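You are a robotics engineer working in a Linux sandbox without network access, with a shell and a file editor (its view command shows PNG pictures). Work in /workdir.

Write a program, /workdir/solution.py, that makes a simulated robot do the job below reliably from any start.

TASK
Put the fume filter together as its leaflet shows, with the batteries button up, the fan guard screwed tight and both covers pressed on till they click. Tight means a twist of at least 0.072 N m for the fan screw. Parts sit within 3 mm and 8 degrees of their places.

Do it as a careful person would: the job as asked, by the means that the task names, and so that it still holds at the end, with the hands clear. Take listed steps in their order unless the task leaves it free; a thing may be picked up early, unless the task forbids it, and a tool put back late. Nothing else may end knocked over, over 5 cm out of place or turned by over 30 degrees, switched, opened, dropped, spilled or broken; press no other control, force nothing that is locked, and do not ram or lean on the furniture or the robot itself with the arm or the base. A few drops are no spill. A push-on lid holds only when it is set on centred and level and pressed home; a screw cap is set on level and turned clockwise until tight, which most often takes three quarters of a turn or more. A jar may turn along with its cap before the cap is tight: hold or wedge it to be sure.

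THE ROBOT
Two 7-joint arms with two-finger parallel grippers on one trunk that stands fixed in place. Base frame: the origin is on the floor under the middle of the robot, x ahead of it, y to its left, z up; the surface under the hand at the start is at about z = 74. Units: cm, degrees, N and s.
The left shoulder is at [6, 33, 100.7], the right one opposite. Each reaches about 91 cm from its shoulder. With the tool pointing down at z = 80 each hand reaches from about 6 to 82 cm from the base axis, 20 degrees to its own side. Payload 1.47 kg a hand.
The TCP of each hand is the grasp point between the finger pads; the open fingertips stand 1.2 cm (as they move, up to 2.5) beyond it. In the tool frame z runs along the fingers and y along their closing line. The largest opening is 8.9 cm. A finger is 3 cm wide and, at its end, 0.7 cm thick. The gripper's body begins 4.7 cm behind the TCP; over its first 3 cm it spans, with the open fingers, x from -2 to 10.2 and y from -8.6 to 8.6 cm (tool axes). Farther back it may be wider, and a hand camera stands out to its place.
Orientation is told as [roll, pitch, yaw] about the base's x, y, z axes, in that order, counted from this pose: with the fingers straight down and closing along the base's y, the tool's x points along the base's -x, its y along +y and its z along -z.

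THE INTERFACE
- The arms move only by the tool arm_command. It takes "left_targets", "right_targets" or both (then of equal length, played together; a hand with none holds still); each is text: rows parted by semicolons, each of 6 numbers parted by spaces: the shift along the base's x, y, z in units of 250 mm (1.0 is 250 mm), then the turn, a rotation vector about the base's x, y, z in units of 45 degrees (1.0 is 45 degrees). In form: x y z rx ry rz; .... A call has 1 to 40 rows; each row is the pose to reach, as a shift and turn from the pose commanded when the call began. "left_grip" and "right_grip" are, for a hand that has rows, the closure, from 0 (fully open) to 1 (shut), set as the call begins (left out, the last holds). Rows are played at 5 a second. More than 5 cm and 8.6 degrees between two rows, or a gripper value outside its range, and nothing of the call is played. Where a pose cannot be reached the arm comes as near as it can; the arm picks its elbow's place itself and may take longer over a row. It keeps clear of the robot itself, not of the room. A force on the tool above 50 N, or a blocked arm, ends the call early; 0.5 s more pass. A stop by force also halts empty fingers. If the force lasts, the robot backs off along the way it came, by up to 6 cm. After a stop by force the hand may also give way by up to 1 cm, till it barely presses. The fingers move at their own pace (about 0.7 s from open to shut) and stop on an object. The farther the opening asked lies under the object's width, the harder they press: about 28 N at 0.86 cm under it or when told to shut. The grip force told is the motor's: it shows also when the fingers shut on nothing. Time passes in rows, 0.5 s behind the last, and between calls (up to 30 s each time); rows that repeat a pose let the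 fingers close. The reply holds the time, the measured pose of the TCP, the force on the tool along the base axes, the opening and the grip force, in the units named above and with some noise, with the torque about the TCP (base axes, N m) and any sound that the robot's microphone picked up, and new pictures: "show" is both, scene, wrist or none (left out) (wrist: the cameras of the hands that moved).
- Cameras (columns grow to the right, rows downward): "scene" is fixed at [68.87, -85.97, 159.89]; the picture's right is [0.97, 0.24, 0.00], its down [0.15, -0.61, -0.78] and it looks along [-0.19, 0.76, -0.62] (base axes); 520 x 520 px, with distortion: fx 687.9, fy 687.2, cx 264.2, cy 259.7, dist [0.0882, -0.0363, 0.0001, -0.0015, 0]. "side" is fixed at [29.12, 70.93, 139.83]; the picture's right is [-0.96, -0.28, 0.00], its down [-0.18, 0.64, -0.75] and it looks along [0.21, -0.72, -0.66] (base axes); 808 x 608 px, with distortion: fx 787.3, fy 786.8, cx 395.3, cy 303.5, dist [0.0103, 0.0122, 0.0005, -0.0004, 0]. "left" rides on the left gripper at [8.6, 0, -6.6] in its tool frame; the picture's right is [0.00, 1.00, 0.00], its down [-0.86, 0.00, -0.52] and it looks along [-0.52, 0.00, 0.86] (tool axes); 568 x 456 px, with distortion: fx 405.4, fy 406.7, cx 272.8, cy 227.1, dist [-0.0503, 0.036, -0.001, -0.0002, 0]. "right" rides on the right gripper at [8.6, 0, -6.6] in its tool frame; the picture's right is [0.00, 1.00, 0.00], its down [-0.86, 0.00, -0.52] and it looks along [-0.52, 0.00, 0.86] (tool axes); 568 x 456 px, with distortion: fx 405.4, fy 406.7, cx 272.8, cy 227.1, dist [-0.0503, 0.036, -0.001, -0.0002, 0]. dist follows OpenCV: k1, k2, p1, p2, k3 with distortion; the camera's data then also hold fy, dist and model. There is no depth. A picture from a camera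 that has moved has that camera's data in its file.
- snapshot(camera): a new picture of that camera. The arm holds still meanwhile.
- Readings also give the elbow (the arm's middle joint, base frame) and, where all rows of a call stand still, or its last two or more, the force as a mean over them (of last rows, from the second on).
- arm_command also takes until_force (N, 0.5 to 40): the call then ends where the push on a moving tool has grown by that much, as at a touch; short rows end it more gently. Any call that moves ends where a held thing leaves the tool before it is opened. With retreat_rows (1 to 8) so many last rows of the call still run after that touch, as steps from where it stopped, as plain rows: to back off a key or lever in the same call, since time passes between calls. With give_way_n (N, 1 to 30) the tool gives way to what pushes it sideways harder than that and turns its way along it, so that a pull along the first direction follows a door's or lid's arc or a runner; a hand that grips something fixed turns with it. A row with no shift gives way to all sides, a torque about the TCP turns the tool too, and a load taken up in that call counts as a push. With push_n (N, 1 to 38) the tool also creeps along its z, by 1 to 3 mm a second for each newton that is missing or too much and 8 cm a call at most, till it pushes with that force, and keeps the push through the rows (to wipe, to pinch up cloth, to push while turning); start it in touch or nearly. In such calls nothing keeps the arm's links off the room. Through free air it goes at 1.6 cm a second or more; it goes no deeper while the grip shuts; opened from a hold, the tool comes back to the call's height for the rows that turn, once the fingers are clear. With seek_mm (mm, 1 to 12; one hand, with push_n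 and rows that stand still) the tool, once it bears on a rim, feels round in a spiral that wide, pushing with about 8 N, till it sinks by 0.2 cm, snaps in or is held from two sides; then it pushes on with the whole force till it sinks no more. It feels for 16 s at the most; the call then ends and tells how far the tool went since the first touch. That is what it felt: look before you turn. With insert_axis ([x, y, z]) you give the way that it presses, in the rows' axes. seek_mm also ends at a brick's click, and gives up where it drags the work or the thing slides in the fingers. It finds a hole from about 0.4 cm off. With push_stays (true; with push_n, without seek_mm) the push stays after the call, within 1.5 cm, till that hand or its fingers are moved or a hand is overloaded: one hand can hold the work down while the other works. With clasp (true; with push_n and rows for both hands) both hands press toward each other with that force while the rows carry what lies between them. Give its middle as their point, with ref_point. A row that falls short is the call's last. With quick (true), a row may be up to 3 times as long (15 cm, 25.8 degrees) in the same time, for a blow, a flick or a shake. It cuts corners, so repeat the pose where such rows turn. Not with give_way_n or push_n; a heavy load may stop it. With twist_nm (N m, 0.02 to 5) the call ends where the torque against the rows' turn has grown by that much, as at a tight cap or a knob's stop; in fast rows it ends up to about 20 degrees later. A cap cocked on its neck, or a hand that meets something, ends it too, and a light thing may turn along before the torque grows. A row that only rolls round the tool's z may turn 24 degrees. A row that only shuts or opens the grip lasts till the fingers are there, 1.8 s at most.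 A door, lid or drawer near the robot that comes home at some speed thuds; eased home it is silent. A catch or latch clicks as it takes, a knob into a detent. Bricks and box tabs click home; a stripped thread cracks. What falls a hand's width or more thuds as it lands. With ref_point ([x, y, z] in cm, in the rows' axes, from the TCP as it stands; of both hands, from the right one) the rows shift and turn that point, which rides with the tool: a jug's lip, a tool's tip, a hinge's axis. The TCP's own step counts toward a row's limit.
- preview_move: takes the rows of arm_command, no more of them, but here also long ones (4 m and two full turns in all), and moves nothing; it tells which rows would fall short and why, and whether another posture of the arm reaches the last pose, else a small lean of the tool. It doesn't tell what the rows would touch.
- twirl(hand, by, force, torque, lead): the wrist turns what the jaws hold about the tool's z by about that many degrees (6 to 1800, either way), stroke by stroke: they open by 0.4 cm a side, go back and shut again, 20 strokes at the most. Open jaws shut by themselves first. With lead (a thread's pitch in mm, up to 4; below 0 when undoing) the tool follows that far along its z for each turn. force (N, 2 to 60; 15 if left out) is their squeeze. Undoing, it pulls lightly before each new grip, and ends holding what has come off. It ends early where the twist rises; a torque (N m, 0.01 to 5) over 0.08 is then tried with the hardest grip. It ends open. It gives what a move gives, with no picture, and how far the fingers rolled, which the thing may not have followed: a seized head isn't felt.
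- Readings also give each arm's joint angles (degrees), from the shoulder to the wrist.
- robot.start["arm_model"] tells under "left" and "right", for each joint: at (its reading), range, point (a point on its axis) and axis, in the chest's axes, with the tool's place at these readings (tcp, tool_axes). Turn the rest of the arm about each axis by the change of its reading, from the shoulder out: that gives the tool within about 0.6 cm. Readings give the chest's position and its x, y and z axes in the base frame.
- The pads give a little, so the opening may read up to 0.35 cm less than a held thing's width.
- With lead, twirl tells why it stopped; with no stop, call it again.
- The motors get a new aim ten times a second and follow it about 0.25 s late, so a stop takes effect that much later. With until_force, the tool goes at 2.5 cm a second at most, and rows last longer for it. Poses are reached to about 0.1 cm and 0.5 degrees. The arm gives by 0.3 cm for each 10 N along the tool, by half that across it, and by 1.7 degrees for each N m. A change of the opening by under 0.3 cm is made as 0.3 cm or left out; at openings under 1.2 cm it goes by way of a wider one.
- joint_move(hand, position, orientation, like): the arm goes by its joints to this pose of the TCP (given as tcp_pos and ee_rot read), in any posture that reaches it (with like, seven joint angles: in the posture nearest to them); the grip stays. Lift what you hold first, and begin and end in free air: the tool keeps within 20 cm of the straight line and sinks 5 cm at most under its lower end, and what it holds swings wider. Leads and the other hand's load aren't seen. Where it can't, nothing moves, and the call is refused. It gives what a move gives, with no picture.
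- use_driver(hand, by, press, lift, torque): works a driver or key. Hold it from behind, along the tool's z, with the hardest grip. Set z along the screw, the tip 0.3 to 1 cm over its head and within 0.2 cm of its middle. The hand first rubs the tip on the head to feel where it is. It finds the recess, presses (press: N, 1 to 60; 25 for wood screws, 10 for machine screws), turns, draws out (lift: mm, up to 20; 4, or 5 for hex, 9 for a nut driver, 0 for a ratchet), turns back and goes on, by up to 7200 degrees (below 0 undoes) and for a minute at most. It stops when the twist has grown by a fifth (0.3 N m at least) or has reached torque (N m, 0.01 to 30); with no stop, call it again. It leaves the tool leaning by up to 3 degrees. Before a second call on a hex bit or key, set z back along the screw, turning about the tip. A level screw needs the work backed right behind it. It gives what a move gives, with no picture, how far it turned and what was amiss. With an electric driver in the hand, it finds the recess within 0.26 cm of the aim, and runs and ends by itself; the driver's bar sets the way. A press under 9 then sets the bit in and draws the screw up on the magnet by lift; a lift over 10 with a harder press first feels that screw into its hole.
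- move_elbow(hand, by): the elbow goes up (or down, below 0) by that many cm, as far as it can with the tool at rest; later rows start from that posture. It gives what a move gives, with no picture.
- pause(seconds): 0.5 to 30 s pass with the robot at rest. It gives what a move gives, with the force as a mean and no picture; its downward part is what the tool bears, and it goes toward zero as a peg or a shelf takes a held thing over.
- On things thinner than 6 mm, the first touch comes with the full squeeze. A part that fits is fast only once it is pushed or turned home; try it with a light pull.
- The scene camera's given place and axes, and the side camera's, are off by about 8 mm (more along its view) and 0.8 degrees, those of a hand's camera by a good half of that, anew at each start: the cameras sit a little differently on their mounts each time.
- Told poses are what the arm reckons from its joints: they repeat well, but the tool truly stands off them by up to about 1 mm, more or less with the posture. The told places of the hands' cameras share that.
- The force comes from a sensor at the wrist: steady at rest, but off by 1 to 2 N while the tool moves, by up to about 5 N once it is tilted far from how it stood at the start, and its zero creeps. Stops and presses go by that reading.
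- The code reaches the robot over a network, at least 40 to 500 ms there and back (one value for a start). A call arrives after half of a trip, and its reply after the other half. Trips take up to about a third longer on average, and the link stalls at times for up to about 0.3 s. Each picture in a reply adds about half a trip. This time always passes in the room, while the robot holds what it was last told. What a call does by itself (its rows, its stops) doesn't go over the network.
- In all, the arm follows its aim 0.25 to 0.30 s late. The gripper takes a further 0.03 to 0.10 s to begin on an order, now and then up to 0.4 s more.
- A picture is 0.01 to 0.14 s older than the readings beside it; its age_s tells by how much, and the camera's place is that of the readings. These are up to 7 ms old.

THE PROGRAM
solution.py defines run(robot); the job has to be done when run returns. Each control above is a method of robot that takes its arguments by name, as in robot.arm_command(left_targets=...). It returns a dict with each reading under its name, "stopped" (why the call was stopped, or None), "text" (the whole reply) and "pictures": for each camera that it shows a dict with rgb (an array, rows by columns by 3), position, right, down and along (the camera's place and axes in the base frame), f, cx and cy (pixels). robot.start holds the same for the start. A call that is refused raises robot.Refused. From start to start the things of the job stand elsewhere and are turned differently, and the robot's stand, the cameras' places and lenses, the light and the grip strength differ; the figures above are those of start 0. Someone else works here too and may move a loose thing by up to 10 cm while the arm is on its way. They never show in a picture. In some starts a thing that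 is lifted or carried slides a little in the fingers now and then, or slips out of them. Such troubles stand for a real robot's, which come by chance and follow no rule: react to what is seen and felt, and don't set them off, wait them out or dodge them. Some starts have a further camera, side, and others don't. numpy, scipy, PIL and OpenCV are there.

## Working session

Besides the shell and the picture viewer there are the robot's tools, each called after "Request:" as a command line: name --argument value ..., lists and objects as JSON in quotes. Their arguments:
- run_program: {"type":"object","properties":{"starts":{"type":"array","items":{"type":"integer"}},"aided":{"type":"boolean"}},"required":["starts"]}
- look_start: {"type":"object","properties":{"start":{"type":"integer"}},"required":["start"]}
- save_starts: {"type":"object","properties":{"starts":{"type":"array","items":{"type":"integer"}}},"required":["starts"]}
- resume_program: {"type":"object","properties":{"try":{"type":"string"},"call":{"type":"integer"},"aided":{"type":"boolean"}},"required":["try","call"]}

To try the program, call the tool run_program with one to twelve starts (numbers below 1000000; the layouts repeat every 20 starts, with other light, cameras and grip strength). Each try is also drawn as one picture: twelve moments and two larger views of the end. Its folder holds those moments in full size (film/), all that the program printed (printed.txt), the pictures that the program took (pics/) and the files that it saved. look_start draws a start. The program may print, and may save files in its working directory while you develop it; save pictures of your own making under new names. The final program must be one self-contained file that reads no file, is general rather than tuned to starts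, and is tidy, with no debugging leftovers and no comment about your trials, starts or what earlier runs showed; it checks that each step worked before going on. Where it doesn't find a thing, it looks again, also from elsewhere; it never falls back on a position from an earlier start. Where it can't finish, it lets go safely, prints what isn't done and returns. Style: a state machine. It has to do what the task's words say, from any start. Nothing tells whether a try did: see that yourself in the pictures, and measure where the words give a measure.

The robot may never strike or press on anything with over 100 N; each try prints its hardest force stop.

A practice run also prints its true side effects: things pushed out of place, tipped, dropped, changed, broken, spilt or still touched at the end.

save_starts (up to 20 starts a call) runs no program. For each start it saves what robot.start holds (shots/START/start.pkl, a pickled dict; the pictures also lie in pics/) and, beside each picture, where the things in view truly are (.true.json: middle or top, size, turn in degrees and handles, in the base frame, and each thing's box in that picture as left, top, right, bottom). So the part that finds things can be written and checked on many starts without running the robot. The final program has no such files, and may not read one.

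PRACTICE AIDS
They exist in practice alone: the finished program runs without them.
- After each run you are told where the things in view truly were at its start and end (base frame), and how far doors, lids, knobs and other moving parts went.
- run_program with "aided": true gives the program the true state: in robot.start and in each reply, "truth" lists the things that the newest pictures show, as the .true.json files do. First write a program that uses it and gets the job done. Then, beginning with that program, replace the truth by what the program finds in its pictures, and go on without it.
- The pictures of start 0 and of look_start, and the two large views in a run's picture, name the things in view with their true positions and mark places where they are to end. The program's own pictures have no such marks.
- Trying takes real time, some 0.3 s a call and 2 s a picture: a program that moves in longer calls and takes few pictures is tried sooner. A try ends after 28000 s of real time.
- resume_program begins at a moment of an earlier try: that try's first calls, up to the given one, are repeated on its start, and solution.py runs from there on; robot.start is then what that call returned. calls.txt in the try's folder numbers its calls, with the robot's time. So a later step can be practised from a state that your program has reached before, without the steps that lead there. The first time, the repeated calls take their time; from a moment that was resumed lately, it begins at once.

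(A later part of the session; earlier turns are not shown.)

Request:
run_program --starts '[21,25,34,36,53,42]'

```text
start 21: the program ran to its end; ended at 1309 s after 676 calls; force stops 0; side effects: none; picture: runs/024_start21/film.png
truly, at the start (base frame, cm): green battery middle [72.3, 7.1, 77.5], turned 41.0 degrees; green battery middle [47.2, 9.7, 77.5], turned -119.0 degrees; yellow dust filter middle [55.5, 29.0, 77.5], turned -90.0 degrees; carbon cartridge middle [39.6, 29.0, 77.5], turned -118.0 degrees; carbon cartridge middle [44.2, -6.3, 77.5], turned -141.0 degrees; filter fan middle [68.5, -13.7, 75.6], turned 99.0 degrees; fan guard middle [73.3, -26.6, 75.2], turned -17.0 degrees; fan screw middle [58.6, -14.5, 75.2], turned -97.0 degrees; fan screw middle [54.6, -1.3, 75.2], turned -73.0 degrees; green battery cover middle [69.9, 28.2, 76.1], turned -19.0 degrees; blue cartridge cover middle [42.3, 20.7, 76.1], turned 142.0 degrees; stubby screwdriver middle [52.0, -23.6, 79.7], turned 95.0 degrees; fume filter parts board middle [56.0, 2.5, 75.9], turned -90.0 degrees; fume filter housing middle [61.5, 2.5, 76.9], turned -90.0 degrees; folded teal t-shirt middle [57.6, 54.1, 76.9], turned -89.0 degrees; folded teal t-shirt middle [59.3, 54.6, 74.9], turned -91.0 degrees
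truly, at the end (base frame, cm): green battery middle [60.4, 10.0, 77.9], turned 168.0 degrees; green battery middle [62.8, 10.0, 77.9], turned -124.0 degrees; yellow dust filter middle [61.6, 7.0, 77.9], turned 90.0 degrees; carbon cartridge middle [61.5, 5.0, 77.9], turned -90.0 degrees; carbon cartridge middle [61.5, 2.9, 77.9], turned -90.0 degrees; filter fan middle [61.5, -3.0, 79.2], turned 90.0 degrees; fan guard middle [61.4, -3.0, 79.8], turned -90.0 degrees; fan screw middle [64.2, -2.9, 79.4], turned -60.0 degrees; fan screw middle [58.8, -2.9, 79.4], turned 108.0 degrees; green battery cover middle [61.6, 10.0, 79.7], turned -90.0 degrees; blue cartridge cover middle [61.5, 4.7, 79.7], turned -90.0 degrees; folded teal t-shirt middle [57.6, 54.1, 76.9], turned -89.0 degrees; folded teal t-shirt middle [59.3, 54.6, 74.9], turned -91.0 degrees; stubby screwdriver middle [52.1, -23.8, 79.7], turned 97.0 degrees
take, screw: the fingers missed the part
take, screw: the fingers missed the part
take, screwdriver: the part is not where it was
fit, green cover: the part has slid too far in the fingers
The fume filter is put together.

start 25: the program ran to its end; ended at 1187 s after 587 calls; force stops 0; side effects: none; picture: runs/024_start25/film.png
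truly, at the start (base frame, cm): green battery middle [36.1, 10.5, 74.9], turned -90.0 degrees; green battery middle [42.7, 28.6, 77.5], turned 99.0 degrees; yellow dust filter middle [55.5, 29.0, 77.5], turned -90.0 degrees; carbon cartridge middle [52.6, 20.6, 77.5], turned 71.0 degrees; carbon cartridge middle [69.3, 17.6, 77.5], turned 94.0 degrees; filter fan middle [67.6, -14.6, 75.6], turned -168.0 degrees; fan guard middle [64.6, -29.6, 75.3], turned -114.0 degrees; fan screw middle [54.8, 6.5, 75.2], turned -121.0 degrees; fan screw middle [46.6, 6.3, 75.2], turned -126.0 degrees; green battery cover middle [66.9, 27.7, 76.1], turned -94.0 degrees; blue cartridge cover middle [40.8, 20.3, 76.1], turned -174.0 degrees; stubby screwdriver middle [52.0, -23.7, 79.7], turned 95.0 degrees; folded teal t-shirt middle [57.7, 54.1, 76.9], turned -89.0 degrees; folded teal t-shirt middle [59.4, 54.6, 74.9], turned -91.0 degrees; fume filter parts board middle [56.0, 2.5, 75.9], turned -90.0 degrees; fume filter housing middle [61.5, 2.5, 76.9], turned -90.0 degrees
truly, at the end (base frame, cm): green battery middle [60.5, 9.9, 77.9], turned -14.0 degrees; green battery middle [62.8, 9.8, 77.9], turned 99.0 degrees; yellow dust filter middle [61.6, 6.8, 77.9], turned -90.0 degrees; carbon cartridge middle [61.6, 2.7, 77.9], turned 90.0 degrees; carbon cartridge middle [61.6, 5.0, 77.9], turned 90.0 degrees; filter fan middle [61.6, -3.0, 79.2], turned -90.0 degrees; fan guard middle [61.6, -3.0, 79.8], turned 90.0 degrees; fan screw middle [58.9, -3.1, 79.4], turned 177.0 degrees; fan screw middle [64.3, -3.1, 79.4], turned -101.0 degrees; green battery cover middle [67.0, 27.6, 76.1], turned -94.0 degrees; blue cartridge cover middle [61.6, 5.0, 79.9], turned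 90.0 degrees; folded teal t-shirt middle [57.7, 54.1, 76.9], turned -89.0 degrees; folded teal t-shirt middle [59.4, 54.6, 74.9], turned -91.0 degrees; stubby screwdriver middle [52.1, -23.6, 79.7], turned 100.0 degrees
press, blue cover: the cover does not click
press, blue cover: the cover does not click
press, blue cover: the cover does not click
press, blue cover: the cover does not click
press, blue cover: the cover does not click
press, blue cover: the cover does not click
Not done: blue cover, green cover

start 34: the program ran to its end; ended at 994 s after 517 calls; force stops 0; side effects: none; picture: runs/024_start34/film.png
truly, at the start (base frame, cm): green battery middle [74.7, 3.9, 76.4], turned -135.0 degrees; green battery middle [70.2, -3.4, 77.5], turned 25.0 degrees; yellow dust filter middle [55.5, 34.0, 77.5], turned -90.0 degrees; carbon cartridge middle [48.9, 19.0, 77.5], turned -180.0 degrees; carbon cartridge middle [54.2, 1.4, 77.5], turned 28.0 degrees; filter fan middle [42.7, -2.8, 75.6], turned -51.0 degrees; fan guard middle [68.2, -21.4, 75.3], turned 23.0 degrees; fan screw middle [48.9, -12.3, 75.2], turned -117.0 degrees; fan screw middle [60.8, -3.9, 75.2], turned 7.0 degrees; green battery cover middle [73.5, 32.9, 75.9], turned -75.0 degrees; blue cartridge cover middle [40.1, 29.0, 76.1], turned 103.0 degrees; stubby screwdriver middle [52.0, -18.7, 79.7], turned 95.0 degrees; fume filter housing middle [61.5, 7.5, 76.9], turned -90.0 degrees; folded teal t-shirt middle [57.7, 59.1, 76.9], turned -89.0 degrees; fume filter parts board middle [56.0, 7.5, 75.9], turned -90.0 degrees; folded teal t-shirt middle [59.4, 59.6, 74.9], turned -91.0 degrees
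truly, at the end (base frame, cm): green battery middle [60.3, 14.9, 77.9], turned -122.0 degrees; green battery middle [62.7, 14.9, 77.9], turned 26.0 degrees; yellow dust filter middle [61.5, 11.9, 77.9], turned -90.0 degrees; carbon cartridge middle [61.5, 10.0, 77.9], turned 90.0 degrees; carbon cartridge middle [61.5, 7.8, 77.9], turned 90.0 degrees; filter fan middle [61.5, 2.0, 79.2], turned -90.0 degrees; fan guard middle [61.6, 2.0, 79.8], turned 90.0 degrees; fan screw middle [64.2, 2.0, 79.7], turned 116.0 degrees; fan screw middle [60.8, -4.0, 75.2], turned 7.0 degrees; green battery cover middle [73.5, 32.9, 75.9], turned -76.0 degrees; blue cartridge cover middle [40.1, 29.0, 76.1], turned 103.0 degrees; folded teal t-shirt middle [57.7, 59.1, 76.9], turned -89.0 degrees; folded teal t-shirt middle [59.4, 59.6, 74.9], turned -91.0 degrees
take, screw: the part is not where it was
take, screw: the part is not where it was
plan, screw: there is no way to take the part
plan, screw: there is no way to take the part
plan, screw: there is no way to take the part
plan, screw: there is no way to take the part
Not done: screw, screwdriver, blue cover, green cover, tightening a screw, tightening a screw

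start 36: the program ran to its end; ended at 1330 s after 699 calls; force stops 0; side effects: none; picture: runs/024_start36/film.png
truly, at the start (base frame, cm): green battery middle [60.0, 2.4, 76.3], turned 19.0 degrees; green battery middle [54.9, 14.8, 77.5], turned 153.0 degrees; yellow dust filter middle [40.5, 24.0, 77.5], turned -90.0 degrees; carbon cartridge middle [54.2, -7.5, 77.5], turned 129.0 degrees; carbon cartridge middle [30.1, 13.2, 77.5], turned -1.0 degrees; filter fan middle [52.0, -18.2, 75.6], turned -26.0 degrees; fan guard middle [57.7, -31.8, 75.2], turned 28.0 degrees; fan screw middle [39.5, 15.5, 75.2], turned -178.0 degrees; fan screw middle [30.8, -4.2, 75.2], turned -89.0 degrees; green battery cover middle [59.3, 26.2, 75.6], turned 7.0 degrees; blue cartridge cover middle [31.1, -10.9, 76.1], turned 54.0 degrees; stubby screwdriver middle [37.0, -28.7, 79.7], turned 95.0 degrees; fume filter housing middle [46.5, -2.5, 76.9], turned -90.0 degrees; fume filter parts board middle [41.0, -2.5, 75.9], turned -90.0 degrees; fume filter leaflet middle [70.6, -3.7, 87.3], turned -88.0 degrees; folded teal t-shirt middle [42.6, 49.1, 76.9], turned -89.0 degrees
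truly, at the end (base frame, cm): green battery middle [45.2, 5.0, 77.9], turned 36.0 degrees; green battery middle [47.6, 5.0, 77.9], turned 148.0 degrees; yellow dust filter middle [46.4, 2.0, 77.9], turned -90.0 degrees; carbon cartridge middle [46.5, -2.1, 77.9], turned -90.0 degrees; carbon cartridge middle [46.4, 0.1, 77.9], turned -90.0 degrees; filter fan middle [44.1, -4.6, 80.3], turned 61.0 degrees; fan guard middle [38.8, -10.0, 77.1], turned -82.0 degrees; fan screw middle [36.8, -9.5, 76.6], turned 177.0 degrees; fan screw middle [41.6, -13.9, 75.2], turned -6.0 degrees; green battery cover middle [59.4, 26.2, 75.6], turned 6.0 degrees; blue cartridge cover middle [31.5, 0.6, 76.1], turned 180.0 degrees; folded teal t-shirt middle [42.6, 49.1, 76.9], turned -89.0 degrees; stubby screwdriver middle [37.0, -28.6, 79.7], turned 95.0 degrees; folded teal t-shirt middle [44.3, 49.6, 74.9], turned -91.0 degrees
check, screw: the part is not seen in its seat
fit, screw: the part is not seen in the fingers
set_down, screw: the part has left the fingers
check, screw: the part is not seen in its seat
take, screw: the fingers met something
Not done: screw, screwdriver, blue cover, green cover, tightening a screw, tightening a screw

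start 53: the program ran to its end; ended at 1429 s after 671 calls; force stops 0; side effects: none; picture: runs/024_start53/film.png
truly, at the start (base frame, cm): green battery middle [51.7, -6.4, 77.5], turned -9.0 degrees; green battery middle [48.2, 15.4, 77.5], turned 160.0 degrees; yellow dust filter middle [50.5, 34.0, 77.5], turned -90.0 degrees; carbon cartridge middle [70.7, 33.7, 76.6], turned -87.0 degrees; carbon cartridge middle [35.0, 26.4, 77.5], turned -19.0 degrees; filter fan middle [41.5, -2.4, 75.6], turned 124.0 degrees; fan guard middle [63.0, -21.3, 75.3], turned 77.0 degrees; fan screw middle [65.7, -12.2, 75.2], turned -37.0 degrees; fan screw middle [66.5, 7.9, 75.2], turned -160.0 degrees; green battery cover middle [43.8, 23.1, 76.1], turned 69.0 degrees; blue cartridge cover middle [35.6, 13.2, 76.1], turned 24.0 degrees; stubby screwdriver middle [47.0, -18.6, 79.7], turned 95.0 degrees; fume filter housing middle [56.5, 7.5, 76.9], turned -90.0 degrees; fume filter parts board middle [51.0, 7.5, 75.9], turned -90.0 degrees; fume filter leaflet middle [80.1, 7.1, 87.3], turned -88.0 degrees
truly, at the end (base frame, cm): green battery middle [55.4, 14.9, 77.9], turned 50.0 degrees; green battery middle [57.8, 14.9, 77.9], turned 157.0 degrees; yellow dust filter middle [56.5, 11.8, 77.9], turned -90.0 degrees; carbon cartridge middle [56.5, 10.0, 77.9], turned -90.0 degrees; carbon cartridge middle [56.5, 7.8, 77.9], turned -90.0 degrees; filter fan middle [56.5, 1.9, 79.2], turned 90.0 degrees; fan guard middle [56.6, 1.9, 79.8], turned 90.0 degrees; fan screw middle [53.9, 2.0, 79.4], turned 148.0 degrees; fan screw middle [59.3, 2.0, 79.4], turned 37.0 degrees; green battery cover middle [57.0, 14.5, 80.1], turned 90.0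 degrees; blue cartridge cover middle [56.6, 9.6, 79.7], turned -90.0 degrees; folded teal t-shirt middle [52.6, 59.1, 76.9], turned -89.0 degrees; folded teal t-shirt middle [54.3, 59.6, 74.9], turned -91.0 degrees; stubby screwdriver middle [46.9, -18.7, 79.7], turned 77.0 degrees
check, screw: the part is not seen in its seat
fit, screwdriver: the part is not seen in the fingers
recover, screwdriver: the part has left the fingers
press, green cover: the cover does not click
survey, green cover: the part is not found
survey, green cover: the part is not found
survey, green cover: the part is not found
survey, green cover: the part is not found
survey, green cover: the part is not found
Not done: green cover

start 42: the program ran to its end; ended at 1853 s after 805 calls; force stops 0; side effects: none; picture: runs/024_start42/film.png
truly, at the start (base frame, cm): green battery middle [49.4, 24.7, 77.5], turned -163.0 degrees; green battery middle [60.3, 17.8, 77.5], turned 18.0 degrees; yellow dust filter middle [55.5, 29.0, 77.5], turned -90.0 degrees; carbon cartridge middle [44.1, 14.2, 77.5], turned -13.0 degrees; carbon cartridge middle [43.9, 3.7, 77.5], turned 53.0 degrees; filter fan middle [51.1, 5.5, 75.6], turned 169.0 degrees; fan guard middle [61.2, -27.2, 75.3], turned 77.0 degrees; fan screw middle [47.9, -16.2, 75.2], turned -171.0 degrees; fan screw middle [69.3, 12.1, 75.2], turned -58.0 degrees; green battery cover middle [73.9, 30.6, 75.8], turned 81.0 degrees; blue cartridge cover middle [41.1, 23.6, 76.1], turned -162.0 degrees; folded teal t-shirt middle [57.6, 54.1, 76.9], turned -89.0 degrees; stubby screwdriver middle [52.0, -23.6, 79.7], turned 95.0 degrees; folded teal t-shirt middle [59.3, 54.6, 74.9], turned -91.0 degrees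; fume filter parts board middle [56.0, 2.5, 75.9], turned -90.0 degrees; fume filter housing middle [61.5, 2.5, 76.9], turned -90.0 degrees
truly, at the end (base frame, cm): green battery middle [62.7, 9.9, 77.9], turned -167.0 degrees; green battery middle [60.3, 10.0, 77.9], turned 12.0 degrees; yellow dust filter middle [61.5, 6.9, 77.9], turned -90.0 degrees; carbon cartridge middle [61.4, 2.8, 77.9], turned -90.0 degrees; carbon cartridge middle [61.5, 5.0, 77.9], turned 90.0 degrees; filter fan middle [61.4, -3.0, 79.2], turned 89.0 degrees; fan guard middle [60.1, -8.5, 77.1], turned -96.0 degrees; fan screw middle [47.9, -16.2, 75.2], turned -171.0 degrees; fan screw middle [69.3, 12.1, 75.2], turned -58.0 degrees; green battery cover middle [74.0, 30.6, 75.8], turned 81.0 degrees; blue cartridge cover middle [41.1, 23.6, 76.1], turned -162.0 degrees; folded teal t-shirt middle [57.6, 54.1, 76.9], turned -89.0 degrees; folded teal t-shirt middle [59.3, 54.6, 74.9], turned -91.0 degrees; stubby screwdriver middle [52.0, -23.6, 79.7], turned 95.0 degrees
fit, fan guard: the part has left the fingers
survey, fan guard: the part is not found
survey, fan guard: the part is not found
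survey, fan guard: the part is not found
survey, fan guard: the part is not found
survey, fan guard: the part is not found
Not done: fan guard, screw, screw, screwdriver, blue cover, green cover, tightening a screw, tightening a screw
```

```bash
cd /workdir; ls; ls runs | tail -20; wc -l src/*.py solution.py
```

```text
bak
pics
runs
shots
solution.py
src
start0
tmp
021_start13
021_start14
021_start15
021_start16
021_start17
021_start18
021_start19
022_start0
022_start13
022_start4
022_start9
023_start20
023_start24
023_start33
024_start21
024_start25
024_start34
024_start36
024_start42
024_start53
   155 src/a_geometry.py
   102 src/b_robot_model.py
   357 src/c_vision.py
   212 src/d_things.py
   115 src/e_calibration.py
   394 src/f_search.py
   280 src/g_planning.py
   253 src/h_arm.py
    13 src/head.py
   457 src/i_job.py
  2414 solution.py
  4752 total
```

```bash
cd /workdir; cat src/head.py src/a_geometry.py src/b_robot_model.py src/c_vision.py
```

```text
import contextlib
import copy
import enum
import functools
import itertools
import math
from dataclasses import dataclass, field, replace

import cv2
import numpy as np
from scipy import ndimage
from scipy.spatial.transform import Rotation

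# --------------------------------------------------------------------------- geometry
# A pose is a 4 x 4 matrix. Lengths are in cm, angles in degrees.

X, Y, Z = np.eye(3)


def unit(v):
    v = np.asarray(v, float)
    return v / np.maximum(np.linalg.norm(v, axis=-1, keepdims=True), 1e-12)


def shift(x=0.0, y=0.0, z=0.0):
    pose = np.eye(4)
    pose[:3, 3] = x, y, z
    return pose


def turn(axis, degrees):
    pose = np.eye(4)
    pose[:3, :3] = cv2.Rodrigues(unit(axis) * math.radians(degrees))[0]
    return pose


def nudge(step):
    """The pose of six numbers: a shift and a rotation vector."""
    pose = shift(*step[:3])
    pose[:3, :3] = cv2.Rodrigues(np.radians(step[3:]))[0]
    return pose


def rotation_vector(matrix):
    return Rotation.from_matrix(matrix[:3, :3]).as_rotvec(degrees=True)


def inverse(pose):
    back = np.eye(4)
    back[:3, :3] = pose[:3, :3].T
    back[:3, 3] = -pose[:3, :3].T @ pose[:3, 3]
    return back


def place(pose, points):
    return np.asarray(points, float) @ pose[:3, :3].T + pose[:3, 3]


def placed_at(pose, point):
    """The same orientation at another point."""
    moved = pose.copy()
    moved[:3, 3] = point
    return moved


def raised(pose, height):
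    return shift(z=height) @ pose


def frame(z_axis, y_hint, origin=(0, 0, 0)):
    z_axis = unit(z_axis)
    x_axis = unit(np.cross(y_hint, z_axis))
    pose = shift(*origin)
    pose[:3, :3] = np.column_stack([x_axis, np.cross(z_axis, x_axis), z_axis])
    return pose


def angle_between(a, b):
    return math.degrees(math.acos(np.clip(np.dot(unit(a), unit(b)), -1.0, 1.0)))


def distance(pose_a, pose_b):
    return float(np.linalg.norm(pose_a[:3, 3] - pose_b[:3, 3]))


def swivel(pose_a, pose_b):
    """The angle between the orientations of two poses."""
    return math.degrees(math.acos(np.clip(((pose_a[:3, :3] * pose_b[:3, :3]).sum() - 1) / 2, -1, 1)))


def compass(count):
    """Level unit vectors, evenly spread."""
    angles = np.linspace(0, 2 * np.pi, count, endpoint=False)
    return np.c_[np.cos(angles), np.sin(angles), np.zeros(count)]


DOWN = turn(Y, 180)  # the tool at roll, pitch and yaw zero
CUBE = np.array(list(itertools.product((-1.0, 1.0), repeat=3)))


class Boxes:
    """Oriented boxes: middles (n, 3), axes (n, 3, 3) as columns, half sizes (n, 3)."""

    def __init__(self, middles=(), axes=(), halves=()):
        self.middles = np.reshape(middles, (-1, 3)).astype(float)
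        self.axes = np.reshape(axes, (-1, 3, 3)).astype(float)
        self.halves = np.reshape(halves, (-1, 3)).astype(float)

    @classmethod
    def spanning(cls, *spans):
        """Boxes along the axes, each given as (x0, x1, y0, y1, z0, z1)."""
        ends = np.reshape(spans, (-1, 3, 2))
        return cls(ends.mean(2), [np.eye(3)] * len(ends), np.abs(np.diff(ends)) / 2)

    @classmethod
    def bar(cls, start, end, half_width, half_depth, side=X):
        """A box from one point to another, half_depth thick toward side."""
        axes = frame(np.subtract(end, start), side)[:3, :3]
        length = np.linalg.norm(np.subtract(end, start))
        return cls(np.add(start, end) / 2, axes, (half_width, half_depth, length / 2))

    @classmethod
    def rod(cls, radius, low, high):
        """A six-sided prism round the z axis."""
        slab = cls.spanning((-radius, radius, -0.5 * radius, 0.5 * radius, low, high))
        return slab + slab.at(turn(Z, 60)) + slab.at(turn(Z, 120))

    def __add__(self, other):
        return Boxes(np.r_[self.middles, other.middles], np.r_[self.axes, other.axes],
                     np.r_[self.halves, other.halves])

    def at(self, pose):
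        return Boxes(place(pose, self.middles), pose[:3, :3] @ self.axes, self.halves)

    def grown(self, margin):
        return Boxes(self.middles, self.axes, self.halves + margin)

    def corners(self):
        return self.middles[:, None] + (CUBE * self.halves[:, None]) @ self.axes.swapaxes(1, 2)

    def gap(self, other, far=3.0):
        """The least distance to the other boxes, up to far; below zero where they overlap."""
        apart = other.middles[None] - self.middles[:, None]
        spans = [np.abs(b.axes) @ b.halves[..., None] for b in (self, other)]
        near = (np.abs(apart) < spans[0][:, None, :, 0] + spans[1][None, :, :, 0] + far).all(2)
        mine, theirs = np.nonzero(near)
        if not len(mine):
            return far
        a, b = self.axes[mine].swapaxes(1, 2), other.axes[theirs].swapaxes(1, 2)
        crossed = unit(np.cross(a[:, :, None], b[:, None]).reshape(-1, 9, 3) + 1e-9)
        tests = np.concatenate([a, b, crossed], 1)
        gaps = (np.abs(tests @ apart[mine, theirs][..., None])
                - np.abs(tests @ self.axes[mine]) @ self.halves[mine][..., None]
                - np.abs(tests @ other.axes[theirs]) @ other.halves[theirs][..., None])
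        return min(far, float(gaps.max(1).min()))

    def hide(self, eye, points):
        """Which points lie behind or in one of the boxes, as seen from eye."""
        if not len(self.middles) or not len(points):
            return np.zeros(len(points), bool)
        origin = (eye - self.middles)[:, None] @ self.axes
        ray = (points - eye)[None] @ self.axes
        ray = np.where(np.abs(ray) < 1e-9, 1e-9, ray)
        one, two = (-self.halves[:, None] - origin) / ray, (self.halves[:, None] - origin) / ray
        enter, leave = np.minimum(one, two).max(2), np.maximum(one, two).min(2)
        return ((enter < leave) & (enter < 1) & (leave > 0)).any(0)


# --------------------------------------------------------------------------- the robot's shape

HANDS = ("right", "left")
SIDE = {"right": -1.0, "left": 1.0}
OPEN = 8.89
LENS = frame((-0.5158, 0, 0.8567), (-0.8567, 0, -0.5158), (8.6, 0, -6.6))  # camera in the tool
UPPER_ARM, FOREARM, WRIST_OFFSET, WRIST_TO_TCP = (5.25, 29.3), (-7.75, 34.25), 7.6, 24.7
JOINT_RANGE = np.array([[-170, 170], [-110, 112], [-170, 170], [32, 170],
                        [-170, 170], [14, 165], [-168, 168]])
ARM_BASES = Boxes.spanning((-2, 14, 25, 41, 60, 108), (-2, 14, -41, -25, 60, 108), (-12, 14, -45, 45, 0, 75))


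def fingertip(width):
    """How far the fingertips stand beyond the TCP at an opening."""
    return math.sqrt(5.5 ** 2 - (width / 2 - 0.9) ** 2) - 3.0


@functools.lru_cache(maxsize=256)
def finger_boxes(width):
    tip, inner = fingertip(width), width / 2
    boxes = Boxes()
    for side in (-1, 1):
        boxes += Boxes.spanning(
            (-1.55, 1.55, side * inner, side * (inner + 0.72), tip - 1.2, tip),
            (-1.6, 1.6, side * inner, side * (inner + 1.35), tip - 4.4, tip - 1.2))
    return boxes


@functools.lru_cache(maxsize=256)
def hand_boxes(width):
    """The fingers' links, the gripper's body and the camera, in the tool frame."""
    tip, inner = fingertip(width), width / 2
    boxes = Boxes()
    for side in (-1, 1):
        boxes += Boxes.bar((0, side * (inner + 0.7), tip - 3.9),
                           (0, side * (inner + 3.0), tip - 6.6), 1.0, 1.6)
    return (boxes + Boxes.bar((3, 0, -12.8), (8.5, 0, -8.8), 0.7, 0.7, Y)
            + Boxes.spanning((-2.6, 2.6, -5.4, 5.4, -7.7, -4.7), (-3.8, 3.8, -5.4, 5.4, -19, -7.7),
                             (-6.1, -3.0, -2.5, 2.5, -12.3, -7.8))
            + Boxes.spanning((-1.5, 1.5, -1.3, 1.3, -3.0, 0.0)).at(LENS))


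def posture(hand, tool):
    """Joint angles with the elbow up and the arm's joints in the room; None out of reach."""
    mirror = np.diag([1.0, -SIDE[hand], 1.0, 1.0])
    tool = mirror @ tool @ mirror
    shoulder, way = np.array([6.0, -33.0, 100.7]), tool[:3, 2]
    flange = tool[:3, 3] - WRIST_TO_TCP * way - shoulder
    upper, fore = math.hypot(*UPPER_ARM), math.hypot(*FOREARM)
    forearm = unit([flange[0], flange[1], -0.3 * np.linalg.norm(flange)])
    for _ in range(12):
        wrist = flange - WRIST_OFFSET * unit(forearm - forearm @ way * way)
        span = min(np.linalg.norm(wrist), upper + fore - 1e-6)
        bend = math.acos(max(-1.0, (span ** 2 - upper ** 2 - fore ** 2) / (2 * upper * fore)))
        swing = math.atan2(wrist[1], wrist[0])
        lean = (math.atan2(math.hypot(*wrist[:2]), wrist[2])
                - math.atan2(fore * math.sin(bend), upper + fore * math.cos(bend)))
        pitch = lean + bend - math.atan2(*FOREARM)
        out = np.array([math.cos(swing), math.sin(swing), 0.0])
        forearm = unit(0.4 * forearm + math.sin(pitch) * out + math.cos(pitch) * Z)
    swing, pitch, lift = np.degrees([swing, pitch, lean - math.atan2(*UPPER_ARM)])
    rest = (turn(Y, -pitch) @ turn(Z, -swing) @ tool @ turn(Z, 180))[:3, :3]
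    angles = np.r_[swing, lift, 0.0, pitch - lift, np.degrees(
        [math.atan2(rest[1, 2], rest[0, 2]), math.acos(min(1.0, rest[2, 2])),
         math.atan2(rest[2, 1], -rest[2, 0])])]
    if (angles < JOINT_RANGE[:, 0]).any() or (angles > JOINT_RANGE[:, 1]).any():
        return None
    elbow = upper * (math.sin(lean) * out + math.cos(lean) * Z)
    return angles, place(mirror, shoulder + np.array([elbow, wrist, flange]))


def arm_boxes(joints, tool):
    """Forearm and wrist, from the elbow, the wrist's middle and the last joint."""
    elbow, wrist, flange = joints
    across = np.cross(flange - wrist, tool[:3, 2])
    return (Boxes.bar(elbow, wrist, 5.5, 5.5, across)
            + Boxes.bar(wrist - 4.5 * unit(flange - wrist), flange, 4.8, 7.0, across)
            + Boxes.bar(flange - 4 * tool[:3, 2], flange + 7 * tool[:3, 2], 4.2, 4.2, across))


def forward(hand, angles):
    """The tool's pose and the arm's joints, as posture gives them, at these joint angles."""
    mirror = np.diag([1.0, -SIDE[hand], 1.0, 1.0])
    elbow = (shift(6, -33, 100.7) @ turn(Z, angles[0]) @ turn(Y, angles[1]) @ turn(Z, angles[2])
             @ shift(UPPER_ARM[0], 0, UPPER_ARM[1]) @ turn(Y, angles[3]))
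    wrist = elbow @ shift(FOREARM[0], 0, FOREARM[1]) @ turn(Z, angles[4]) @ turn(Y, angles[5])
    flange = wrist @ shift(x=-WRIST_OFFSET)
    tool = flange @ turn(Z, angles[6] + 180) @ shift(z=WRIST_TO_TCP)
    return mirror @ tool @ mirror, place(mirror, [p[:3, 3] for p in (elbow, wrist, flange)])


def facing(hand, yaw, pitch=0.0):
    """The tool pointing down, turned inward by yaw; at a pitch of 31 its camera looks down."""
    return turn(Z, SIDE[hand] * yaw) @ turn(Y, pitch) @ DOWN


def aimed_at(attitude, point, away):
    """The tool's pose, in this attitude, whose camera sees a point from so far away."""
    camera = placed_at(attitude, (0, 0, 0)) @ LENS
    return placed_at(attitude, point - away * camera[:3, 2] - camera[:3, 3])


# --------------------------------------------------------------------------- pictures and edges

@dataclass
class Mount:
    """How a hand's camera, fingers and base stand off their told poses, and the camera's cast."""
    camera: np.ndarray = field(default_factory=lambda: np.eye(4))
    tool: np.ndarray = field(default_factory=lambda: np.eye(4))
    base: np.ndarray = field(default_factory=lambda: np.eye(4))
    white: np.ndarray = field(default_factory=lambda: np.zeros(2))


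def ramp(values, none, full):
    return np.clip((values - none) / (full - none), 0, 1)


class View:
    """One picture of a hand camera, with where it was taken."""

    def __init__(self, picture, width, mount):
        self.width, self.mount, self.shades = width, mount, None
        self.rgb = picture["rgb"].astype(np.float32)
        self.soft = cv2.GaussianBlur(self.rgb, (0, 0), 1.0)
        self.told = frame(picture["along"], picture["down"], picture["position"])
        self.focal = np.array([picture["f"], picture.get("fy", picture["f"])])
        self.centre = np.array([picture["cx"], picture["cy"]])
        self.dist = np.array(picture.get("dist", np.zeros(5)), float)
        self.size = np.array(self.rgb.shape[1::-1])

    @property
    def pose(self):
        return self.mount.base @ self.told @ self.mount.camera

    @property
    def tool(self):
        return self.mount.base @ self.told @ inverse(LENS) @ self.mount.tool

    @property
    def eye(self):
        return self.pose[:3, 3]

    def project(self, points, camera=None):
        local = place(inverse(self.pose if camera is None else camera), points)
        flat = np.clip(local[..., :2] / np.maximum(local[..., 2:], 0.5), -1.5, 1.5)
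        x, y = flat[..., 0], flat[..., 1]
        k1, k2, p1, p2, k3 = self.dist
        r2 = x * x + y * y
        radial = 1 + r2 * (k1 + r2 * (k2 + r2 * k3))
        bent = np.stack([x * radial + 2 * p1 * x * y + p2 * (r2 + 2 * x * x),
                         y * radial + 2 * p2 * x * y + p1 * (r2 + 2 * y * y)], -1)
        return bent * self.focal + self.centre

    def rays(self, pixels):
        matrix = np.array([[self.focal[0], 0, self.centre[0]],
                           [0, self.focal[1], self.centre[1]], [0, 0, 1]])
        flat = cv2.undistortPoints(np.reshape(pixels, (-1, 1, 2)).astype(float), matrix, self.dist)
        return unit(np.c_[flat[:, 0], np.ones(len(flat))]) @ self.pose[:3, :3].T

    def on_level(self, pixels, height):
        """Where the pixels' rays meet a level plane."""
        rays = self.rays(pixels)
        return self.eye + rays * (height - self.eye[2]) / np.minimum(rays[:, 2:], -0.05)

    def sample(self, pixels, image=None):
        pixels = pixels.astype(np.float32)
        return cv2.remap(self.rgb if image is None else image, pixels[..., 0], pixels[..., 1],
                         cv2.INTER_LINEAR, borderMode=cv2.BORDER_REPLICATE)

    def inside(self, pixels, border=4):
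        return ((pixels > border) & (pixels < self.size - 1 - border)).all(-1)

    def fingers(self, margin=0.2):
        width = round(self.width + 0.2, 2)  # their inner faces are known better than the rest
        inner, tip = width / 2, fingertip(width)
        links = Boxes.spanning(*((-1.6, 1.6, side * inner, side * (inner + 2), tip - 6, tip - 3.5)
                                 for side in (-1, 1)))
        return (finger_boxes(width) + links).grown(margin).at(self.tool)

    def as_from(self, other):
        """This picture as if it were taken from another's place: true for what the hand holds."""
        twin = copy.copy(self)
        twin.told = other.told
        return twin

    def outline(self, boxes):
        """A mask of the pixels that the boxes cover."""
        mask = np.zeros(self.rgb.shape[:2], np.uint8)
        for corners in self.project(boxes.corners()):
            cv2.fillConvexPoly(mask, cv2.convexHull(np.round(corners).astype(np.int32)), 1)
        return mask

    def free(self):
        """A mask of the pixels that the hand's own fingers leave free."""
        return 1 - self.outline(self.fingers())

    @property
    def tint(self):
        """How much greener and how much bluer than red each pixel is."""
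        logs = np.log(self.soft + 4)
        return logs[..., 1:] - logs[..., :1]

    def slopes(self):
        """For each of eight directions, how clearly the picture changes along it, from -1 to 1."""
        logs = np.log(self.soft + 20)
        across, down = (cv2.Sobel(logs, -1, dx, 1 - dx, scale=0.125) for dx in (1, 0))
        steep = np.array([np.sqrt(((x * across + y * down) ** 2).mean(2))
                          for x, y, _ in compass(16)[:8].astype(np.float32)])
        steep *= (steep / (steep.max(0) + 1e-6)) ** 6
        clear = np.array([cv2.GaussianBlur(layer / (layer + 0.02), (0, 0), 1.2) for layer in steep])
        return (clear - 0.6 * clear.mean(0)).astype(np.float16)

    def ground(self):
        """The rays of every fourth pixel, as a picture."""
        columns, rows = np.meshgrid(*(np.arange(1.5, end, 4) for end in self.size))
        return self.rays(np.stack([columns, rows], -1)).reshape(*rows.shape, 3)

    def covered(self, boxes):
        """A coarse mask of the pixels that boxes cover, however far these reach out of the picture."""
        hidden = boxes.hide(self.eye, self.eye + 200 * self.ground.reshape(-1, 3))
        return cv2.resize(hidden.reshape(self.ground.shape[:2]).astype(np.float32), self.size) > 0.5


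class Edges:
    """Points on edges: each with the edge's way, the normals of the two faces that meet
    there, and the way to its darker side (zero where either side may be darker).
    Between the facets of a round wall an edge shows only as part of the outline.
    The core is a part of the body that may hide some of its own edges."""

    def __init__(self, rows=(), core=None):
        self.rows, self.core = np.reshape(rows, (-1, 5, 3)).astype(float), core
        self.points, self.ways, self.first, self.second, self.dark = self.rows.swapaxes(0, 1)

    def __add__(self, other):
        return Edges(np.r_[self.rows, other.rows], self.core or other.core)

    def at(self, pose):
        rows = self.rows @ pose[:3, :3].T
        rows[:, 0] += pose[:3, 3]
        return Edges(rows, self.core and self.core.at(pose))

    def facing(self, eye):
        """Which of the edges the body itself leaves in sight."""
        sight = unit(eye - self.points)
        first, second = (self.first * sight).sum(1), (self.second * sight).sum(1)
        bend = 1 - (self.first * self.second).sum(1)
        shown = np.where((bend > 1e-6) & (bend < 0.2), first * second < 0, np.maximum(first, second) > 0.08)
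        shown &= np.abs((self.ways * sight).sum(1)) < 0.97
        if self.core:
            shown[shown] = ~self.core.hide(eye, self.points[shown])
        return shown

    @classmethod
    def line(cls, start, end, first, second, dark=(0, 0, 0), spacing=0.25):
        way = np.subtract(end, start)
        length = np.linalg.norm(way)
        inset = min(0.15 / length, 0.3)
        steps = np.linspace(inset, 1 - inset, max(2, round(length / spacing)))
        return cls([(start + step * way, way / length, first, second, dark) for step in steps])

    @classmethod
    def ring(cls, middle, radius, dark=0.0, normal=Z, rim=False):
        """A level circle; dark is 1 where its inside is darker, -1 where its outside is."""
        return cls([(middle + radius * out, np.cross(Z, out), normal, out if rim else normal,
                     -dark * out) for out in compass(max(14, round(radius * 25)))])

    @classmethod
    def wall(cls, radius, low, high, dark=0.0, spacing=0.25):
        """A round wall about the z axis, dark as for a ring."""
        outs, edges = compass(36), cls()
        for one, two in zip(outs, np.roll(outs, 1, 0)):
            out = unit(one + two)
            edges += cls.line(radius * out + low * Z, radius * out + high * Z, one, two,
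                              -dark * out, spacing)
        return edges

    @classmethod
    def cylinder(cls, radius, low, high, spacing=0.25):
        return (cls.wall(radius, low, high, spacing=spacing) + cls.ring(high * Z, radius, rim=True)
                + cls.ring(low * Z, radius, normal=-Z, rim=True))

    @classmethod
    def skin(cls, loops, borders):
        """A smooth body through loops of points, which run anticlockwise and from below.
        borders gives the darker side for the loops at which its colour changes."""
        along, upward = np.roll(loops, -1, 1) - loops, np.diff(loops, axis=0)
        faces, none = unit(np.cross(along[:-1] + along[1:], upward)), np.zeros_like(upward)
        middles, along = loops + along / 2, unit(along)
        hoops = np.stack([middles[1:-1], along[1:-1], faces[1:], faces[:-1], none[1:]], 2)
        edges = (cls(np.stack([loops[:-1] + upward / 2, unit(upward), faces, np.roll(faces, 1, 1), none], 2))
                 + cls(hoops[(faces[1:] * faces[:-1]).sum(2) < 0.9995]))
        for k, dark in borders.items():
            edges += cls(np.stack([middles[k], along[k], faces[k], faces[k], dark * upward[k]], 1))
        return edges

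    @classmethod
    def rectangle(cls, middle, length, width, dark=0.0, normal=Z):
        """A level rectangle, dark as for a ring."""
        edges = cls()
        for out, along, reach, half in ((X, Y, length / 2, width / 2), (Y, X, width / 2, length / 2)):
            for side in (-1, 1):
                centre = middle + side * reach * out
                edges += cls.line(centre - half * along, centre + half * along,
                                  normal, normal, -dark * side * out)
        return edges

    @classmethod
    def box(cls, size):
        half, edges = np.diag(size) / 2, cls()
        for axis in range(3):
            for one, two in itertools.product((-1, 1), repeat=2):
                a, b = one * half[axis - 1], two * half[axis - 2]
                edges += cls.line(a + b - half[axis], a + b + half[axis], unit(a), unit(b))
        return edges


def box_skin(size, spacing=0.55):
    """Patches of a box's surface: their middles, and normals as long as their areas."""
    patches = []
    for axis, side in itertools.product(range(3), (-1, 1)):
        counts = [1 if k == axis else max(2, round(size[k] / spacing)) for k in range(3)]
        steps = [[side / 2] if k == axis else (np.arange(n) + 0.5) / n - 0.5 for k, n in enumerate(counts)]
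        normal = side * np.eye(3)[axis] * np.prod(size) / size[axis] / np.prod(counts)
        patches += [(np.multiply(step, size), normal) for step in itertools.product(*steps)]
    return np.array(patches)


def round_skin(radius, low, high, spacing=0.45, ends=True):
    """Patches of a cylinder about the z axis, as box_skin gives them."""
    count, outs = max(2, round((high - low) / spacing)), compass(12)
    patches = [(radius * out + z * Z, out * math.pi * radius * (high - low) / (6 * count))
               for z in low + (np.arange(count) + 0.5) * (high - low) / count for out in outs]
    return np.array(patches + [(0.7 * radius * out + z * Z, side * Z * math.pi * radius ** 2 / 6)
                               for z, side in ((low, -1), (high, 1)) for out in outs[::2] if ends])


@dataclass
class Marks:
    """Edge points of a model and where they were found in one view."""
    view: View
    points: np.ndarray
    pixels: np.ndarray
    normals: np.ndarray
    weights: np.ndarray

    def errors(self, pose, camera=None):
        """How far the model's points lie off the edges found, in pixels."""
        off = self.view.project(place(pose, self.points), camera) - self.pixels
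        return (off * self.normals).sum(1)

    def support(self, pose, tolerance=0.9):
        """How many of the model's points have an edge right there."""
        return float(self.weights @ (np.abs(self.errors(pose)) < tolerance))


def edge_strength(slope, darker):
    """The strength of colour slopes; zero where they darken toward the wrong side."""
    return np.sqrt((slope ** 2).mean(-1)) * (slope.sum(-1) * darker[:, None] <= 0)


def best_slide(view, pixels, normals, darker, slide):
    """The shift of up to slide pixels that lays the whole model best on the picture's edges."""
    steps = np.linspace(-slide, slide, 2 * math.ceil(slide / 1.5) + 1)
    shifts = np.stack(np.meshgrid(steps, steps), -1).reshape(-1, 2)
    some = slice(None, None, 1 + len(pixels) // 160)
    spots, normals = pixels[some, None] + shifts, normals[some, None]
    slope = (view.sample(spots + 1.2 * normals, view.soft)
             - view.sample(spots - 1.2 * normals, view.soft)) / 2.4
    strength = edge_strength(slope, darker[some])
    merit = (strength / (strength + 3)).mean(0) * (1 - 0.04 * (shifts ** 2).sum(1) / slide ** 2)
    return shifts[merit.argmax()]


def find_marks(view, edges, pose, reach, screens, slide=0):
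    """Looks across each visible edge of a model, up to reach pixels, for the picture's edge."""
    seen = edges.at(pose)
    pixels = view.project(seen.points)
    keep = seen.facing(view.eye) & view.inside(pixels)
    keep[keep] = ~screens.hide(view.eye, seen.points[keep])
    if not keep.any():
        return Marks(view, np.zeros((0, 3)), np.zeros((0, 2)), np.zeros((0, 2)), np.zeros(0))
    points, pixels = seen.points[keep], pixels[keep]
    ways = unit(view.project(points + 0.01 * seen.ways[keep]) - pixels)
    normals = ways[:, ::-1] * (1, -1)
    darker = np.sign(((view.project(points + 0.01 * seen.dark[keep]) - pixels) * normals).sum(1))
    if slide:
        pixels = pixels + best_slide(view, pixels, normals, darker, slide)
    steps = np.arange(-reach - 3, reach + 3.01, 0.5)
    across = pixels[:, None] + steps[None, :, None] * normals[:, None]
    profile = sum(view.sample(across + beside * ways[:, None]) for beside in (-2, -0.7, 0.7, 2)) / 4
    strength = edge_strength(2 * ndimage.gaussian_filter1d(profile, 1.6, axis=1, order=1), darker)
    peaks = (strength >= np.roll(strength, 1, 1)) & (strength > np.roll(strength, -1, 1))
    merit = np.sqrt(strength) * np.exp(-0.8 * (steps / reach) ** 2) * peaks * (np.abs(steps) <= reach)
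    best, each = np.clip(merit.argmax(1), 1, len(steps) - 2), np.arange(len(points))
    before, top, after = (strength[each, best + k] for k in (-1, 0, 1))
    offset = steps[best] + 0.25 * np.clip((after - before) / (2 * top - before - after + 1e-6), -1, 1)
    weights = np.clip((top - 0.6) / 2.5, 0, 1) * (merit[each, best] > 0)
    return Marks(view, edges.points[keep], pixels + offset[:, None] * normals, normals, weights)


def robust_solve(errors_of, weights, spreads, scale, prior=None, rounds=3):
    """Gauss-Newton for small steps that make the errors (pixels) least, with outliers
    beyond about scale left out. Each step is drawn to -prior as if known to its spread."""
    spreads = np.asarray(spreads, float)
    prior = np.zeros(len(spreads)) if prior is None else prior
    errors = errors_of(np.zeros(len(spreads)))
    slopes = np.column_stack([(errors_of(1e-3 * way) - errors) / 1e-3 for way in np.eye(len(spreads))])
    step = np.zeros(len(spreads))
    for _ in range(rounds):
        trust = weights / (1 + ((errors + slopes @ step) / scale) ** 2) ** 2
        step = np.linalg.solve(slopes.T * trust @ slopes + np.diag(spreads ** -2.0),
                               -slopes.T * trust @ errors - prior / spreads ** 2)
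    return step


FAR = ((5, 25), (4, 8), (3, 0), (3, 0), (2, 0), (2, 0))  # rounds of a fit: reach and slide
NEAR = ((4, 7), (4, 0), (3, 0), (2, 0), (2, 0))


@dataclass
class Fit:
    pose: np.ndarray
    marks: list

    @property
    def count(self):
        return sum(len(marks.points) for marks in self.marks)

    @property
    def share(self):
        """The share of the model's visible edges that the pictures bear out."""
        return sum(marks.support(self.pose) for marks in self.marks) / max(self.count, 12)


def fit_pose(views, edges, guess, spreads, rounds, screens=Boxes(), pivot=None):
    """Moves a model from a guess till its edges lie on the pictures'. The guess is good to its
    spreads along and about the axes of pivot: by default the base's axes at the model's middle."""
    pivot = shift(*guess[:3, 3]) if pivot is None else pivot
    local, step = inverse(pivot) @ guess, np.zeros(6)
    for reach, slide in rounds:
        marks = [find_marks(view, edges, pivot @ nudge(step) @ local, reach, screens + view.fingers(), slide)
                 for view in views]
        step = step + robust_solve(
            lambda more: np.concatenate([m.errors(pivot @ nudge(step + more) @ local) for m in marks]),
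            np.concatenate([m.weights for m in marks]), spreads, 30 if slide else reach / 2.5, step)
    return Fit(pivot @ nudge(step) @ local, marks)


def refit(views, edges, guess, spreads, screens):
    """A fit near a guess; or one farther along the bench, where the views bear that out much better."""
    near = fit_pose(views, edges, guess, spreads, NEAR, screens)
    if near.share > 0.8:
        return near
    far = fit_pose(views, edges, guess, np.multiply(spreads, (5, 5, 1, 1, 1, 4)), FAR, screens)
    return far if far.share > max(0.7, near.share + 0.15) else near
```

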